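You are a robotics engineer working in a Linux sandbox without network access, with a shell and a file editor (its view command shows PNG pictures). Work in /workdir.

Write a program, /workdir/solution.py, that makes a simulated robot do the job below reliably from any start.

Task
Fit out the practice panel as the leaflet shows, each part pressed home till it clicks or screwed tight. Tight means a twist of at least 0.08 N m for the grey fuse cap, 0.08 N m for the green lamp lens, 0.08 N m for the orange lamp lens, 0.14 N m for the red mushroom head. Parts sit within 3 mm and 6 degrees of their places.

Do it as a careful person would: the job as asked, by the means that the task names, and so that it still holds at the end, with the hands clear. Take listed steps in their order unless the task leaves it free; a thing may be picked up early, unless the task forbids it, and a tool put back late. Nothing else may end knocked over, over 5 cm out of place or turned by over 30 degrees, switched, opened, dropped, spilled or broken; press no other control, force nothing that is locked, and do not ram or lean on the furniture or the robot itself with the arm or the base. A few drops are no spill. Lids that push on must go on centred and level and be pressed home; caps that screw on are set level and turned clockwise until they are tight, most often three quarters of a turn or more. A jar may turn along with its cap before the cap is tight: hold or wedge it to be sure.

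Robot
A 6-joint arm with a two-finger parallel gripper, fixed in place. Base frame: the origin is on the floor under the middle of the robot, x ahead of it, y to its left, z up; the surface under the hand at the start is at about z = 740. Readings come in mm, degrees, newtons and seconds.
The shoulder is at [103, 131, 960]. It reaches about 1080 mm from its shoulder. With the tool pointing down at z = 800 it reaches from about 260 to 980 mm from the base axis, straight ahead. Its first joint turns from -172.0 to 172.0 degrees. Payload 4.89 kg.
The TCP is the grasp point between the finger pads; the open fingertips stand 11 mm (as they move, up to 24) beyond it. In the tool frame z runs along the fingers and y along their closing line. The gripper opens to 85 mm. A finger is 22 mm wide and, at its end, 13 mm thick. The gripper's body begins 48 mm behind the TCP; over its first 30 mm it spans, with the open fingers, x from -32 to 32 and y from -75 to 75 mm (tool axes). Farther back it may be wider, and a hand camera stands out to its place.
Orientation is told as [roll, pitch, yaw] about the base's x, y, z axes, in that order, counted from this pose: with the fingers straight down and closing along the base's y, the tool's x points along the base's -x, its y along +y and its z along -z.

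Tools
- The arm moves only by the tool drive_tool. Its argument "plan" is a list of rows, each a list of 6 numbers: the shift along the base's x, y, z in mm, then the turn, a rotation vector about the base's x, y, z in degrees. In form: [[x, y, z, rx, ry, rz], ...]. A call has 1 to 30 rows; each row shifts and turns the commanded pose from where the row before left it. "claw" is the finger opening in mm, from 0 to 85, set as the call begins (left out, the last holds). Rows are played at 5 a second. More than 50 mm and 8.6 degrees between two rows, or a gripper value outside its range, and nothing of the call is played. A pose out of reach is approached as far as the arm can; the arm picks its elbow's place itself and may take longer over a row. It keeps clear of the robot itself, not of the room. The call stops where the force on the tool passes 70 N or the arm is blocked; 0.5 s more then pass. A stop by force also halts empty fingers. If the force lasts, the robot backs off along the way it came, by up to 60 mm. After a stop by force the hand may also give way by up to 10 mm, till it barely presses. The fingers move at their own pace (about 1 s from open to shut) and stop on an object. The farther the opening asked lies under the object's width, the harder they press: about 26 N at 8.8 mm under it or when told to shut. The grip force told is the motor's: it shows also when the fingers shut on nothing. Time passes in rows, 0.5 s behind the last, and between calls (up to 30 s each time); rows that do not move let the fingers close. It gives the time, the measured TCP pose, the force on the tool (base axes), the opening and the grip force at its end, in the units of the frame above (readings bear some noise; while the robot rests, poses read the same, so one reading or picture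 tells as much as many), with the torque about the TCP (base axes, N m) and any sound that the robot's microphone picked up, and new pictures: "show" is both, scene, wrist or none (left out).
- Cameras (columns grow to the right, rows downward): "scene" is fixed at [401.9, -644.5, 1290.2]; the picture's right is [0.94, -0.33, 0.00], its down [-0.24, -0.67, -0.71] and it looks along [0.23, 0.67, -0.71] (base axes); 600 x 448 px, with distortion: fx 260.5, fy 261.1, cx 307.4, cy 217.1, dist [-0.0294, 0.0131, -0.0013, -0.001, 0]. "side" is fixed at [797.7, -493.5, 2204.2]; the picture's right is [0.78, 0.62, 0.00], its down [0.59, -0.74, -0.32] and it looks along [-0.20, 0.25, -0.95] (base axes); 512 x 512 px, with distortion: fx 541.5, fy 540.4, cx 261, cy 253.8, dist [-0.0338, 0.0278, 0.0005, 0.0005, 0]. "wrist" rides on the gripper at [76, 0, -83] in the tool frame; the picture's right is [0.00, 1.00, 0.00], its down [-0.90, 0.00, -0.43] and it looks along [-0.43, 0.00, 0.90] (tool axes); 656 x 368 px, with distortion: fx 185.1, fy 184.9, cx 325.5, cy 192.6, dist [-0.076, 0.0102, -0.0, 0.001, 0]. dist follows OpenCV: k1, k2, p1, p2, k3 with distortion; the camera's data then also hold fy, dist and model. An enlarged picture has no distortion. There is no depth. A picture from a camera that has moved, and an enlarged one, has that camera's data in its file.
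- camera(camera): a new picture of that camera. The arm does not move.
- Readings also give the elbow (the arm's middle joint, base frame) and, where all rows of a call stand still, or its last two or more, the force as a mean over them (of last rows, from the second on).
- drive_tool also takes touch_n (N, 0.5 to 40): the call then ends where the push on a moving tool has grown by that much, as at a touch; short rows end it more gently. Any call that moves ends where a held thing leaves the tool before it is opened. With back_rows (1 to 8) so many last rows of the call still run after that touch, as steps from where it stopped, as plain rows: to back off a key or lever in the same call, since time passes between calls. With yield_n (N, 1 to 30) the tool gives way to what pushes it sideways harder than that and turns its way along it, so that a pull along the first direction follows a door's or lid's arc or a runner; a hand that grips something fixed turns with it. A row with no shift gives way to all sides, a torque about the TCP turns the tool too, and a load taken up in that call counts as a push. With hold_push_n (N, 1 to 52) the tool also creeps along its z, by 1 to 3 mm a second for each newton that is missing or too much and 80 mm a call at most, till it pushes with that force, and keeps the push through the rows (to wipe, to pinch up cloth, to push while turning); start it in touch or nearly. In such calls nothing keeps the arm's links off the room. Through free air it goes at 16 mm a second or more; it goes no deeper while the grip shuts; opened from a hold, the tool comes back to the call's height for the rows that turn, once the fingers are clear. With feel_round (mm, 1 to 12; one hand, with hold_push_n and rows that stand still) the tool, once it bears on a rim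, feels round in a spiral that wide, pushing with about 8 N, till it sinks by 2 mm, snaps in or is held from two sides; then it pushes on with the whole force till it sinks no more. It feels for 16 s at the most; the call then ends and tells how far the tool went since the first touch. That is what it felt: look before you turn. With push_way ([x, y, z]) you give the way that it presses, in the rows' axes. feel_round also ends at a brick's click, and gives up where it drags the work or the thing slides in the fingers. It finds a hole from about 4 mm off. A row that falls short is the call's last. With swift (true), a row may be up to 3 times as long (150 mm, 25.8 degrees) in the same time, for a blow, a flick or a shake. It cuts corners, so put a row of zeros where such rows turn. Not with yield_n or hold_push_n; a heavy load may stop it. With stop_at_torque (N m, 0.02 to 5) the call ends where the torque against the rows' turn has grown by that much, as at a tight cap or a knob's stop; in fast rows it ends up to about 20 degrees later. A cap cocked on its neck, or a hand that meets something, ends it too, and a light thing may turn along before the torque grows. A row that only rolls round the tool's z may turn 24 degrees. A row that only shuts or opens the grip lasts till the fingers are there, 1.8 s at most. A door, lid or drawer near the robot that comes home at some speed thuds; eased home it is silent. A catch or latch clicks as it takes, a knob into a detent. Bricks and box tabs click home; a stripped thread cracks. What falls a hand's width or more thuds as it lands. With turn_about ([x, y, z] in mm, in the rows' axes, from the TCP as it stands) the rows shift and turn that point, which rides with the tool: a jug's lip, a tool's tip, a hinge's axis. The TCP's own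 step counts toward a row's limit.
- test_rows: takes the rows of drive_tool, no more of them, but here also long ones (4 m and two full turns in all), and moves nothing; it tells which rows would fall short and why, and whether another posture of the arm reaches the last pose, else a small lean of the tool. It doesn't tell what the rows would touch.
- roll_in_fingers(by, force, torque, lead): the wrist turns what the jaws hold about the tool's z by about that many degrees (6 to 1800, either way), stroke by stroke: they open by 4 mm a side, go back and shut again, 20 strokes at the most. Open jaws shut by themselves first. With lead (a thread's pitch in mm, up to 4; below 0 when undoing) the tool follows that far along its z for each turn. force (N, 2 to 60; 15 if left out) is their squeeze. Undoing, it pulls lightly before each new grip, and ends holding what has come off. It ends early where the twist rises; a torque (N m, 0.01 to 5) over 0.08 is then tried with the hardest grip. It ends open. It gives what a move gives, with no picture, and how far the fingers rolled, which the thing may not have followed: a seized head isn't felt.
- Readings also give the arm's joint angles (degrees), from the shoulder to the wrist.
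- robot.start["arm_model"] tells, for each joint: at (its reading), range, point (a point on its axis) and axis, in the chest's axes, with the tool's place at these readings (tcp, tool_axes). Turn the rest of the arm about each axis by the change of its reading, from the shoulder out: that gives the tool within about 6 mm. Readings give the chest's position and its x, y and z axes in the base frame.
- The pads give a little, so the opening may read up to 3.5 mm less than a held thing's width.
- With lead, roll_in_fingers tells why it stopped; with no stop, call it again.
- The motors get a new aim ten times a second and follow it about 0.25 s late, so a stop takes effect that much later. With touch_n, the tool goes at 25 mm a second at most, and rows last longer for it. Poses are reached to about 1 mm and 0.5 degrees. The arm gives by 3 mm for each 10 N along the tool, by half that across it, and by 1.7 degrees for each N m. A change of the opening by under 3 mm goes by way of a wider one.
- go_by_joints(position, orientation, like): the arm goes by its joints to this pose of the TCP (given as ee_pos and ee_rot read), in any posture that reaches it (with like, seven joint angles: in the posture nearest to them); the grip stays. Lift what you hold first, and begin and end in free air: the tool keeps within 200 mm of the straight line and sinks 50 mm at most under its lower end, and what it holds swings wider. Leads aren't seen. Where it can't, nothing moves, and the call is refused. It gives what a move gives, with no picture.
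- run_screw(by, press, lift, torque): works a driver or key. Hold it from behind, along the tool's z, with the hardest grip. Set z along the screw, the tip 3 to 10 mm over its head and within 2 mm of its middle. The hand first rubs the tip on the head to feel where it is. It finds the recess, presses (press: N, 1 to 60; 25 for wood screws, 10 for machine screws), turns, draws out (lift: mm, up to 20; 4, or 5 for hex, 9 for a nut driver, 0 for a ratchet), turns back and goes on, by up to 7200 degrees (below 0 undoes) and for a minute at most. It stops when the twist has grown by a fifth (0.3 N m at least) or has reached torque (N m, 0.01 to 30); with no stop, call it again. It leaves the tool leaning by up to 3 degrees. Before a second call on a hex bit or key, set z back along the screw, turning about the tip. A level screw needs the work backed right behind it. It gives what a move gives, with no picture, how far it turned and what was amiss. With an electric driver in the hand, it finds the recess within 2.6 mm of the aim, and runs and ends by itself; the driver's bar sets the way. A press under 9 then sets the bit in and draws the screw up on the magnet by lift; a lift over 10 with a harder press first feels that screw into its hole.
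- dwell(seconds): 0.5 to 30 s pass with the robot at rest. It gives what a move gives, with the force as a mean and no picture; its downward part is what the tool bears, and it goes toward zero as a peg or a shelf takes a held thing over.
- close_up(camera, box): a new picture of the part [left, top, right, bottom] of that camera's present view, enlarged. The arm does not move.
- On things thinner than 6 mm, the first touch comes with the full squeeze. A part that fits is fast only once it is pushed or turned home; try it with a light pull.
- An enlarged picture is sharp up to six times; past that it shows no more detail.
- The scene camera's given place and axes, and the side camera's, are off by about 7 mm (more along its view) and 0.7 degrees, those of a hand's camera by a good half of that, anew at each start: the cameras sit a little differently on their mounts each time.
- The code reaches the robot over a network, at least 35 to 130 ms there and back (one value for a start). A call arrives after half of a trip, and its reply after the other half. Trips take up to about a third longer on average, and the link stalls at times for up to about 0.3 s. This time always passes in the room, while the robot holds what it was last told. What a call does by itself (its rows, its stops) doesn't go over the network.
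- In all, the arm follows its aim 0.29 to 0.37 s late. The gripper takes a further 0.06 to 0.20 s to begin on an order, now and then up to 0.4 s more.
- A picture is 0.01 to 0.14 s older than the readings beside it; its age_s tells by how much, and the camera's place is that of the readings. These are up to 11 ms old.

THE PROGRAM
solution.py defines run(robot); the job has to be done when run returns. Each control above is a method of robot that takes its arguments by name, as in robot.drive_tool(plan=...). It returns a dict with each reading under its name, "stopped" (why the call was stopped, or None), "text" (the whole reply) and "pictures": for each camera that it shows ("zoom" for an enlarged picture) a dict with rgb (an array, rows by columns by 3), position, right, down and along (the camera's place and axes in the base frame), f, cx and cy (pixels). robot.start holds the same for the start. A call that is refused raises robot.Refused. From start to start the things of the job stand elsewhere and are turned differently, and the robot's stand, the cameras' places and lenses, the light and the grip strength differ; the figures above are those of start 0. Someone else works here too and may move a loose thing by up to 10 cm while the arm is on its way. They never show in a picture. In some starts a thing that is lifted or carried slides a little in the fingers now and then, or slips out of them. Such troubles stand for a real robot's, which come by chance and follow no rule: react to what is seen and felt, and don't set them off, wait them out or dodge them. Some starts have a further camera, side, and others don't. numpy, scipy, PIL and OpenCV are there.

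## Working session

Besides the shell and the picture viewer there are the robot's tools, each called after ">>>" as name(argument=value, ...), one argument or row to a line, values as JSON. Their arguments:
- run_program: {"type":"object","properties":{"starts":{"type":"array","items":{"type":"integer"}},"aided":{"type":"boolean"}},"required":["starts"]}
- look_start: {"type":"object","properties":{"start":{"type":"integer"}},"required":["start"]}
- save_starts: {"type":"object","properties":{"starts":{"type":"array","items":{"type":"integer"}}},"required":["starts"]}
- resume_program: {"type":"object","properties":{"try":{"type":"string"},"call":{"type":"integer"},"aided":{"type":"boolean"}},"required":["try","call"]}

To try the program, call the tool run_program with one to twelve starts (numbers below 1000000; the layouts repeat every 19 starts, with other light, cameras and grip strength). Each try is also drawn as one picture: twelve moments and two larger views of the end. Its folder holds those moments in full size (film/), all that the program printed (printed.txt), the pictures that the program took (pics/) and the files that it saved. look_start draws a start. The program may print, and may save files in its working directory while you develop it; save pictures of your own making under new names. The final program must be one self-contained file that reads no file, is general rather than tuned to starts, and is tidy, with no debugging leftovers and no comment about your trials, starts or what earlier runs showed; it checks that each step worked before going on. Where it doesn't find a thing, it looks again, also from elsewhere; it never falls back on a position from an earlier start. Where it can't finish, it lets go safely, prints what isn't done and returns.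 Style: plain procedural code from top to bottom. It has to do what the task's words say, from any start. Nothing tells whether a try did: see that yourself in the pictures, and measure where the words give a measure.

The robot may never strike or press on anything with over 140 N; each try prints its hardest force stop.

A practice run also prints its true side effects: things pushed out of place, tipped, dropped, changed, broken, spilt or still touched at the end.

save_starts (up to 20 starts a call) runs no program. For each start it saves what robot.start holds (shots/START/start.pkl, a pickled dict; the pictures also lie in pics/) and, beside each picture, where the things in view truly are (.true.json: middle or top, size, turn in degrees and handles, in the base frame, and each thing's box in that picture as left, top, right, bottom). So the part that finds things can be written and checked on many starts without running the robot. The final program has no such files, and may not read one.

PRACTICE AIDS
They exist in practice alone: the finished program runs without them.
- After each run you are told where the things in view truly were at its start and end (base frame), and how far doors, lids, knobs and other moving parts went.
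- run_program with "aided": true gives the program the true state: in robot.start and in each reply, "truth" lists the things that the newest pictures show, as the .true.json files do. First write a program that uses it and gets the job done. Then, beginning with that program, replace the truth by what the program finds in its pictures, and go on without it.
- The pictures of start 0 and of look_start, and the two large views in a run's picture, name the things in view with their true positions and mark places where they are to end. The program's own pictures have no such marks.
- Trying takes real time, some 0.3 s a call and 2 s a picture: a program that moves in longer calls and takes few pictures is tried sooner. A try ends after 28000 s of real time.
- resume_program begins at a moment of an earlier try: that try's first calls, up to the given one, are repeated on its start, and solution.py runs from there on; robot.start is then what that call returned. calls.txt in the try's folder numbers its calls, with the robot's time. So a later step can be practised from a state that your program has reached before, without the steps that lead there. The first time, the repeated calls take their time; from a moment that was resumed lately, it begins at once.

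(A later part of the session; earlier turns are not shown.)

View /workdir/start0/pics/000_scene.png

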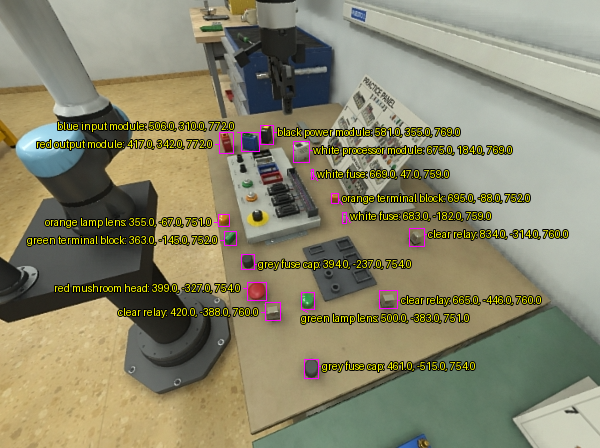

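```bash
cd /workdir; sed -n 335,366p runs/020_start18/log.txt | cut -c1-250; for r in 14 15 17 18; do echo == $r; grep PRINT runs/020_start$r/log.txt | cut -d' ' -f5- | sort | uniq -c | cut -c1-160; done; cat dev/ld.py dev/t7.py
```

```text
2191s c948 p173   ! drive_tool stopped in row 13: the force on the tool changed by as much as was asked; the commanded pose now lies on the r None [799.20 375.50 766.60] [0.50 -0.60 0.80] 25.10
2194s c948 p173 down [0.50 -0.60 0.80] [-0.77 0.51 0.10 0.16 -0.15 0.20]
2197s c950 p173 grasp mushroom head [544.39 -278.29 740.33] 39.80 51.80
2202s c952 p174 hover 0.95 [0.34 0.22 0.00 0.00 0.00 0.00]
2214s c958 p174 gripped 39.70 39.00 [-0.10 0.30 -0.20] [-0.22 -0.12 0.25 0.00 0.14 0.00]
2229s c970 p177 DROP mushroom head [646.20 4.30 864.00] {'name': 'red mushroom head', 'centre': [665.0, 49.0, 798.0], 'size': [40.0, 40.0, 28.0], 'yaw': 144.0, 'tilt': 155, 'foot_top_z': [774.0, 822.0]}
2229s c970 p177 shift orange lens [581.52 -136.91 751.81] [0.00 0.00 1.00] 30 30 42.00 0.00
2249s c972 p178 hover 0.41 [-12.60 1.24 0.00 0.00 0.00 0.00]
2249s c972 p178 PRINT orange lens: it isn't where it was seen
2258s c979 p181 search False [[0.76 orange lens]] [[565.50 -136.57 751.81] [0.00 0.00 1.00]]
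2258s c979 p181 grasp orange lens [565.50 -136.57 740.33] 30 42.00
2264s c981 p182 hover 0.79 [0.65 0.77 0.00 0.00 0.00 0.00]
2266s c983 p182   ! drive_tool stopped in row 2: the force on the tool changed by as much as was asked; the commanded pose now lies on the ro None [566.50 -136.20 815.10] [-0.30 1.30 1.40] 42.60
2268s c983 p182 PRINT orange lens: the fingers met something on their way down
2277s c990 p185 search False [[0.78 orange lens]] [[565.95 -136.04 751.81] [0.00 0.00 1.00]]
2277s c990 p185 grasp orange lens [565.95 -136.04 740.33] 30 42.00
2281s c992 p186 hover 0.79 [0.02 0.40 0.00 0.00 0.00 0.00]
2283s c994 p186   ! drive_tool stopped in row 2: the force on the tool changed by as much as was asked; the commanded pose now lies on the ro None [566.10 -135.60 815.10] [-0.60 1.10 1.60] 42.60
2285s c994 p186 PRINT orange lens: the fingers met something on their way down
2294s c1001 p189 search False [[0.51 orange lens]] [[565.54 -136.77 755.32] [-1.00 0.00 0.00]]
2294s c1001 p189 shift orange lens [565.54 -136.77 755.32] [-1.00 0.00 0.00] 30 30 37.00 0.00
2301s c1003 p190 hover 0.46 [-1.07 0.42 0.00 0.00 0.00 4.59]
2312s c1009 p190 gripped 30.00 39.50 [-0.80 0.40 0.30] [1.14 -0.52 0.75 0.14 -0.18 -0.00]
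2320s c1012 p191 grip 190 0.30 0.52 -2.27 0.53 [-11.67 14.85 -22.91] 30.00
2323s c1014 p191   ! drive_tool stopped in row 15: the force on the tool changed by as much as was asked; the commanded pose now lies on the r None [501.50 -250.20 767.30] [0.10 0.00 -0.10] 30.00
2327s c1014 p191 down [0.10 0.00 -0.10] [0.35 0.20 -2.27 -0.03 -0.09 0.10]
2330s c1016 p191 shift orange lens [500.35 -249.80 755.32] [-1.00 0.00 0.00] 30 30 42.00 30.00
2337s c1018 p192 hover 0.49 [-9.42 2.51 0.00 0.00 0.00 -3.17]
2337s c1018 p192 PRINT orange lens: it lies otherwise than it seemed to
2339s c1019 p192 shift orange lens [491.17 -246.70 755.32] [-1.00 0.00 0.00] 30 30 42.00 30.00
2339s c1019 p192 PRINT orange lens: no clear way for the hand
2342s c1020 p192 shift orange lens [491.17 -246.70 755.32] [-1.00 0.00 0.00] 30 30 42.00 30.00
== 14
      1 Not done: mushroom head
      1 relay: it isn't where it was seen
      1 relay: it slipped out of the fingers
== 15
      1 A view is left out: the hand fell short of its goal
      1 Not done: relay, duct cover, fuse
      1 fuse: it is nowhere to be seen
      2 fuse: it isn't where it was seen
      9 fuse: the hand can't get hold of it
      2 relay: it slipped out of the fingers
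== 17
      1 Not done: mushroom head, orange lens
== 18
      1 Not done: fuse, fuse, fuse cap, fuse cap, orange lens, green lens
      1 Stopped: no clear way for the hand
      1 fuse cap: it lies otherwise than it seemed to
      1 fuse cap: the fingers met something on their way down
      1 fuse: it isn't where it was seen
      2 fuse: the fingers met something on their way down
     12 green lens: no clear way for the hand
      1 orange lens: it isn't where it was seen
      1 orange lens: it lies otherwise than it seemed to
      7 orange lens: no clear way for the hand
      2 orange lens: the fingers met something on their way down
      1 output module: it slipped out of the fingers
      1 relay: it isn't where it was seen
import glob,sys,time,pickle
sys.path.insert(0,'/workdir/dev')
src=''.join(open(f).read() for f in sorted(glob.glob('/workdir/src/[0-9]*.py')))
open('/workdir/dev/prog.py','w').write(src+'\nDBG={}\ndef LOG(*a): pass\n')
from prog import *
from t5 import *
for r in sys.argv[1:]:
    D=pickle.load(open(f'runs/{r}/dbg.pkl','rb')); w=D['world']; w['things']=D['first']; w['panel']=w['things'][0]; w['opening']=85; w['held']=None
    for kind,place,_ in STEPS:
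        t0=time.time(); seat=w['panel']['pose']@shift(*place); th=next(t for t in w['things'] if t['kind']==kind and not t.get('fitted'))
        th['pose']=squared(th); g=plan_direct(w,th,seat); msg=''
        for _ in range(3):
            if g: break
            th['pose']=squared(th); g=plan_shift(w,th)
            if g:
                P=plan_set_down(w,th,g['rest'],g['grip'],g['width']); msg+=f"shift span {g['span']:.1f} slant {angle_between((th['pose']@g['tool'])[:3,2],-UP):.0f}/{angle_between((P@g['tool'])[:3,2],-UP):.0f} to {P[:3,3]}"
                th['pose']=P; g=plan_direct(w,th,seat)
        th['pose']=None
        if g:
            room,s=best_seat(w,kind,seat,g['tool'],g['width'],obstacles(w))
            if msg or 'lead' in PARTS[kind] or room<3: print(kind,g['width'],g['opening'],round(room,1),stroke_range(w,s@g['tool'],g['width'],obstacles(w)) if 'lead' in PARTS[kind] else '',msg,round(time.time()-t0,1))
        else: print(kind,'NONE',msg)
        th['pose']=seat; th['fitted']=True
```

```bash
cd /workdir; for f in $(grep -l "slipped" runs/*/log.txt); do echo $f; awk '/gripped/{n++} /slipped/{print "   lift",n,$0}' $f | cut -c1-120; done; echo; for f in runs/01[3-9]*/log.txt; do awk -v f=$f '/gripped/{n++} / grip [0-9]/{ if ($8>2 || $8<-2) s=s" "n":"$8 } END{ if (s) print f,s}' $f; done
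```

```text
runs/016_start10/log.txt
   lift 4 269s c120 p37 PRINT output module: it slipped out of the fingers
   lift 12 790s c340 p79 PRINT output module: it slipped out of the fingers
runs/019_start16/log.txt
   lift 3 228s c97 p32 PRINT processor module: it slipped out of the fingers
   lift 4 303s c123 p40 PRINT processor module: it slipped out of the fingers
runs/020_start14/log.txt
   lift 9 427s c221 p58 PRINT relay: it slipped out of the fingers
runs/020_start15/log.txt
   lift 12 518s c259 p60 PRINT relay: it slipped out of the fingers
   lift 20 733s c379 p78 PRINT relay: it slipped out of the fingers
runs/020_start18/log.txt
   lift 4 271s c123 p38 PRINT output module: it slipped out of the fingers

runs/016_start10/log.txt  6:12.16 15:-2.24 18:-5.02 19:9.79 20:11.36
runs/016_start12/log.txt  3:-5.17 11:13.06 12:9.37 12:10.53 13:3.52
runs/016_start13/log.txt  9:2.05 13:10.15 14:10.32
runs/016_start4/log.txt  10:8.99 11:10.34 11:8.67
runs/016_start6/log.txt  11:10.37 12:9.04 12:12.20
runs/016_start7/log.txt  6:-2.02 12:10.21 13:11.16
runs/019_start10/log.txt  1:-2.84 8:-2.08 17:3.87
runs/019_start14/log.txt  9:-4.57 14:5.53
runs/019_start15/log.txt  18:2.09
runs/019_start16/log.txt  23:2.23
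runs/019_start18/log.txt  12:-10.33 18:7.29
```

```bash
cd /workdir; for r in 14 15 17 18; do ls runs/020_start$r/pics/*zoom.png | wc -l; ls runs/020_start$r/pics | sort -n | tail -2; tail -1 runs/020_start$r/printed.txt; grep DROP runs/020_start$r/log.txt | cut -c1-230; done; cat dev/mont.py; sed -n 1,25p dev/t1.py
```

```text
121
624_scene.json
624_scene.png
real 1509 cpu 229 pics 121
177s c74 p31 DROP power module [586.60 -47.20 864.60] {'name': 'black power module', 'centre': [564.0, -82.0, 801.0], 'size': [30.0, 56.0, 58.0], 'yaw': 144.0, 'tilt': 90, 'foot_top_z': [770.0, 833.0]}
209s c94 p35 DROP processor module [587.90 219.60 864.60] {'name': 'white processor module', 'centre': [568.0, 206.0, 798.0], 'size': [30.0, 56.0, 58.0], 'yaw': -131.0, 'tilt': 75, 'foot_top_z': [770.0, 827.0]}
243s c114 p39 DROP input module [648.10 164.00 866.70] {'name': 'blue input module', 'centre': [628.0, 123.0, 799.0], 'size': [30.0, 56.0, 64.0], 'yaw': 132.0, 'tilt': 90, 'foot_top_z': [784.0, 814.0]}
277s c134 p43 DROP output module [678.50 0.10 882.00] {'name': 'red output module', 'centre': [687.0, 200.0, 15.0], 'size': [30.0, 56.0, 64.0], 'yaw': 155.0, 'tilt': 90, 'foot_top_z': [0.0, 30.0]}
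310s c154 p47 DROP green terminal block [525.80 96.50 865.10] {'name': 'green terminal block', 'centre': [214.0, 249.0, 15.0], 'size': [17.0, 30.0, 24.0], 'yaw': -99.0, 'tilt': 90, 'foot_top_z': [0.0, 30.0]}
341s c174 p51 DROP orange terminal block [526.90 91.40 865.00] {'name': 'orange terminal block', 'centre': [222.0, 94.0, 15.0], 'size': [17.0, 20.0, 24.0], 'yaw': 129.0, 'tilt': 38, 'foot_top_z': [-1.0, 31.0]}
408s c212 p57 DROP relay [570.70 104.90 878.90] {'name': 'clear relay', 'centre': [536.0, 135.0, 780.0], 'size': [21.0, 28.0, 41.0], 'yaw': 150.0, 'tilt': 90, 'foot_top_z': [770.0, 791.0]}
491s c257 p69 DROP relay [694.10 -87.40 864.50] {'name': 'clear relay', 'centre': [643.0, -68.0, 802.0], 'size': [21.0, 28.0, 41.0], 'yaw': 17.0, 'tilt': 90, 'foot_top_z': [792.0, 813.0]}
525s c277 p73 DROP duct cover [625.50 241.40 880.60] {'centre': array([625.5, 241.4, 820.6])}
563s c297 p77 DROP fuse [669.20 53.20 894.50] {'name': 'white fuse', 'centre': [654.0, 55.0, 775.0], 'size': [10.0, 10.0, 38.0], 'yaw': -99.0, 'tilt': 90, 'foot_top_z': [768.0, 782.0]}
596s c317 p81 DROP fuse [698.10 106.80 879.40] {'name': 'white fuse', 'centre': [654.0, 55.0, 775.0], 'size': [10.0, 10.0, 38.0], 'yaw': -99.0, 'tilt': 90, 'foot_top_z': [768.0, 782.0]}
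627s c337 p85 DROP fuse cap [574.20 89.40 881.00] {'name': 'grey fuse cap', 'centre': [656.0, 60.0, 794.0], 'size': [26.0, 26.0, 28.0], 'yaw': -154.0, 'tilt': 96, 'foot_top_z': [777.0, 810.0]}
660s c357 p89 DROP fuse cap [573.70 59.00 865.80] {'name': 'grey fuse cap', 'centre': [570.0, 60.0, 783.0], 'size': [26.0, 26.0, 28.0], 'yaw': 65.0, 'tilt': 90, 'foot_top_z': [770.0, 797.0]}
1128s c555 p117 DROP orange lens [524.80 -15.60 863.70] {'name': 'orange lamp lens', 'centre': [509.0, -16.0, 781.0], 'size': [30.0, 30.0, 23.0], 'yaw': 123.0, 'tilt': 0, 'foot_top_z': [770.0, 793.0]}
1161s c575 p121 DROP green lens [619.00 -17.80 879.30] {'name': 'green lamp lens', 'centre': [555.0, -15.0, 781.0], 'size': [30.0, 30.0, 23.0], 'yaw': 113.0, 'tilt': 180, 'foot_top_z': [770.0, 793.0]}
201
925_scene.json
925_scene.png
real 2216 cpu 304 pics 201
177s c75 p31 DROP power module [696.30 -48.40 878.90] {'name': 'black power module', 'centre': [662.0, 2.0, 811.0], 'size': [30.0, 56.0, 58.0], 'yaw': 180.0, 'tilt': 91, 'foot_top_z': [792.0, 829.0]}
245s c113 p37 DROP input module [525.10 -35.70 878.40] {'name': 'blue input module', 'centre': [210.0, -43.0, 74.0], 'size': [30.0, 56.0, 64.0], 'yaw': 63.0, 'tilt': 90, 'foot_top_z': [46.0, 102.0]}
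350s c166 p45 DROP green terminal block [551.40 13.60 862.10] {'name': 'green terminal block', 'centre': [583.0, -84.0, 778.0], 'size': [17.0, 30.0, 24.0], 'yaw': 2.0, 'tilt': 90, 'foot_top_z': [770.0, 787.0]}
381s c186 p49 DROP orange terminal block [686.60 60.90 864.30] {'name': 'orange terminal block', 'centre': [696.0, 69.0, 800.0], 'size': [17.0, 20.0, 24.0], 'yaw': -1.0, 'tilt': 90, 'foot_top_z': [788.0, 813.0]}
412s c206 p53 DROP relay [592.40 36.40 881.40] {'name': 'clear relay', 'centre': [463.0, -39.0, 750.0], 'size': [21.0, 28.0, 41.0], 'yaw': 84.0, 'tilt': 90, 'foot_top_z': [740.0, 761.0]}
786s c406 p85 DROP relay [678.40 -79.50 864.70] {'name': 'clear relay', 'centre': [623.0, -169.0, 750.0], 'size': [21.0, 28.0, 41.0], 'yaw': -91.0, 'tilt': 90, 'foot_top_z': [740.0, 761.0]}
1212s c649 p133 DROP fuse [544.70 99.30 884.00] {'name': 'white fuse', 'centre': [520.0, 133.0, 775.0], 'size': [10.0, 10.0, 38.0], 'yaw': 33.0, 'tilt': 90, 'foot_top_z': [769.0, 781.0]}
1531s c789 p185 DROP fuse cap [566.10 249.80 866.40] {'name': 'grey fuse cap', 'centre': [681.0, 373.0, 753.0], 'size': [26.0, 26.0, 28.0], 'yaw': -172.0, 'tilt': 90, 'foot_top_z': [739.0, 767.0]}
1564s c809 p189 DROP fuse cap [647.30 -101.50 865.90] {'name': 'grey fuse cap', 'centre': [719.0, -155.0, 753.0], 'size': [26.0, 26.0, 28.0], 'yaw': 75.0, 'tilt': 90, 'foot_top_z': [736.0, 770.0]}
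1597s c829 p193 DROP mushroom head [642.60 189.30 881.30] {'name': 'red mushroom head', 'centre': [643.0, 189.0, 840.0], 'size': [40.0, 40.0, 28.0], 'yaw': -132.0, 'tilt': 0, 'foot_top_z': [826.0, 854.0]}
1632s c849 p197 DROP orange lens [580.30 38.90 866.40] {'name': 'orange lamp lens', 'centre': [579.0, 40.0, 781.0], 'size': [30.0, 30.0, 23.0], 'yaw': 128.0, 'tilt': 0, 'foot_top_z': [770.0, 793.0]}
1666s c869 p201 DROP green lens [575.60 137.00 880.30] {'name': 'green lamp lens', 'centre': [575.0, 132.0, 781.0], 'size': [30.0, 30.0, 23.0], 'yaw': 29.0, 'tilt': 0, 'foot_top_z': [770.0, 793.0]}
123
749_scene.json
749_scene.png
real 1923 cpu 324 pics 123
332s c144 p39 DROP green terminal block [583.00 146.70 897.30] {'name': 'green terminal block', 'centre': [582.0, 146.0, 782.0], 'size': [17.0, 30.0, 24.0], 'yaw': -18.0, 'tilt': 0, 'foot_top_z': [770.0, 794.0]}
362s c164 p43 DROP orange terminal block [543.60 -93.30 867.50] {'name': 'orange terminal block', 'centre': [474.0, -52.0, 748.0], 'size': [17.0, 20.0, 24.0], 'yaw': 146.0, 'tilt': 90, 'foot_top_z': [740.0, 757.0]}
426s c202 p49 DROP relay [575.80 -66.10 866.30] {'name': 'clear relay', 'centre': [587.0, -52.0, 784.0], 'size': [21.0, 28.0, 41.0], 'yaw': 179.0, 'tilt': 90, 'foot_top_z': [770.0, 798.0]}
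497s c240 p55 DROP duct cover [532.60 -113.70 867.40] {'centre': array([ 532.6, -113.7,  807.4])}
529s c260 p59 DROP fuse [621.40 86.00 911.20] {'name': 'white fuse', 'centre': [486.0, 12.0, 745.0], 'size': [10.0, 10.0, 38.0], 'yaw': -2.0, 'tilt': 90, 'foot_top_z': [738.0, 752.0]}
557s c277 p63 DROP fuse [662.70 56.90 911.90] {'name': 'white fuse', 'centre': [698.0, 35.0, 795.0], 'size': [10.0, 10.0, 38.0], 'yaw': -120.0, 'tilt': 136, 'foot_top_z': [776.0, 813.0]}
587s c297 p67 DROP fuse cap [621.00 42.70 892.60] {'name': 'grey fuse cap', 'centre': [621.0, 43.0, 848.0], 'size': [26.0, 26.0, 28.0], 'yaw': -172.0, 'tilt': 0, 'foot_top_z': [834.0, 862.0]}
620s c317 p71 DROP fuse cap [670.80 205.40 892.40] {'name': 'grey fuse cap', 'centre': [839.0, 219.0, 753.0], 'size': [26.0, 26.0, 28.0], 'yaw': -23.0, 'tilt': 90, 'foot_top_z': [738.0, 769.0]}
1478s c694 p123 DROP green lens [600.30 214.70 879.70] {'name': 'green lamp lens', 'centre': [615.0, 272.0, 755.0], 'size': [30.0, 30.0, 23.0], 'yaw': 48.0, 'tilt': 90, 'foot_top_z': [734.0, 776.0]}
192
1080_zoom.json
1080_zoom.png
real 3108 cpu 845 pics 192
216s c93 p33 DROP processor module [669.60 35.00 881.00] {'name': 'white processor module', 'centre': [583.0, 40.0, 794.0], 'size': [30.0, 56.0, 58.0], 'yaw': 180.0, 'tilt': 108, 'foot_top_z': [769.0, 819.0]}
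249s c113 p37 DROP input module [660.40 -35.40 880.50] {'name': 'blue input module', 'centre': [617.0, -173.0, 759.0], 'size': [30.0, 56.0, 64.0], 'yaw': 0.0, 'tilt': 93, 'foot_top_z': [740.0, 778.0]}
314s c150 p45 DROP output module [577.90 253.30 908.60] {'name': 'red output module', 'centre': [456.0, 1374.0, 15.0], 'size': [30.0, 56.0, 64.0], 'yaw': -115.0, 'tilt': 90, 'foot_top_z': [0.0, 30.0]}
345s c170 p49 DROP green terminal block [637.10 -33.10 865.70] {'name': 'green terminal block', 'centre': [609.0, -118.0, 752.0], 'size': [17.0, 30.0, 24.0], 'yaw': -68.0, 'tilt': 0, 'foot_top_z': [740.0, 764.0]}
377s c190 p53 DROP orange terminal block [669.00 78.30 865.40] {'name': 'orange terminal block', 'centre': [696.0, 74.0, 801.0], 'size': [17.0, 20.0, 24.0], 'yaw': -180.0, 'tilt': 90, 'foot_top_z': [788.0, 813.0]}
425s c219 p61 DROP relay [687.70 164.60 864.50] {'name': 'clear relay', 'centre': [684.0, 168.0, 789.0], 'size': [21.0, 28.0, 41.0], 'yaw': -86.0, 'tilt': 65, 'foot_top_z': [767.0, 810.0]}
457s c239 p65 DROP relay [581.90 219.60 865.90] {'name': 'clear relay', 'centre': [583.0, 122.0, 784.0], 'size': [21.0, 28.0, 41.0], 'yaw': 24.0, 'tilt': 90, 'foot_top_z': [770.0, 798.0]}
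489s c259 p69 DROP relay [614.50 -5.30 879.30] {'name': 'clear relay', 'centre': [583.0, 122.0, 784.0], 'size': [21.0, 28.0, 41.0], 'yaw': 24.0, 'tilt': 90, 'foot_top_z': [770.0, 798.0]}
523s c279 p73 DROP duct cover [572.80 269.30 879.30] {'centre': array([572.8, 269.3, 819.3])}
2229s c970 p177 DROP mushroom head [646.20 4.30 864.00] {'name': 'red mushroom head', 'centre': [665.0, 49.0, 798.0], 'size': [40.0, 40.0, 28.0], 'yaw': 144.0, 'tilt': 155, 'foot_top_z': [774.0, 822.0]}
import sys, cv2, numpy as np, glob
def mont(files, out, cols=2, flip=False, scale=1, label=True):
    ims=[cv2.imread(f) if isinstance(f,str) else f for f in files]
    h=max(i.shape[0] for i in ims); w=max(i.shape[1] for i in ims)
    rows=(len(ims)+cols-1)//cols
    o=np.zeros((rows*h,cols*w,3),np.uint8)
    for j,im in enumerate(ims):
        if flip: im=im[::-1,::-1].copy()
        if label and isinstance(files[j],str): cv2.putText(im,files[j].split('/')[-1][:-4],(3,14),0,.45,(0,255,255),1)
        o[j//cols*h:j//cols*h+im.shape[0],j%cols*w:j%cols*w+im.shape[1]]=im
    if scale!=1: o=cv2.resize(o,None,fx=scale,fy=scale,interpolation=cv2.INTER_AREA if scale<1 else cv2.INTER_CUBIC)
    cv2.imwrite(out,o)
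if __name__=='__main__':
    out,cols,flip,scale=sys.argv[1:5]
    mont(sys.argv[5:],out,int(cols),flip=='1',float(scale))
from ld import *
from mont import mont
def drawm(kind,pose,view,img=None,scale=1,col=(255,0,255)):
    o=cv2.resize(view['rgb'][...,::-1],None,fx=scale,fy=scale,interpolation=cv2.INTER_CUBIC) if img is None else img
    e=visible_edges(MODELS[kind],apply(inverse(pose),view['pose'][:3,3]))
    for u,v in pixel(view,apply(pose,e[:,:3])):
        if abs(u)<3000 and abs(v)<3000: cv2.circle(o,(int((u*scale+(scale-1)/2)*16),int((v*scale+(scale-1)/2)*16)),6,col,-1,cv2.LINE_AA,4)
    return o
if __name__=='__main__':
  out=[];P={}
  for i in range(19):
    s=pickle.load(open(f'/workdir/shots/{i}/start.pkl','rb')); p=s['pictures']['wrist']
    K=np.array([[p['f'],0,p['cx']],[0,p['fy'],p['cy']],[0,0,1]]); rgb=cv2.undistort(p['rgb'],K,p['dist'])
    v=dict(rgb=rgb,pose=frame(p['position'],p['right'],p['along']),f=p['f'],centre=np.array([p['cx'],p['cy']]),grain=2.2,coarse={},tones=tones(rgb))
    c=coarse(v,1); t=time.time(); found=[]
    seeds=patches(c,'yellow',20)
    for m in seeds:
        q=point_at(c,m,770)
        found+=search('panel',[shift(*q)@turn('z',a)@shift(65,145,-30) for a in range(0,360,3)],[c],16,4)[:1]
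    found.sort(key=lambda e:-e[0])
    if not found: print(i,'none'); continue
    T=refine('panel',found[0][1],[v],np.eye(6)[[0,1,2,5]],(3,2)); P[i]=T
    print(i,len(seeds),[round(f[0],2) for f in found[:3]],T[:3,3].round(),round(math.degrees(math.atan2(T[1,0],T[0,0])),1),round(time.time()-t,1))
    out.append(drawm('panel',T,v)[:260])
  mont(out,'/workdir/pics/a.png',3)
```

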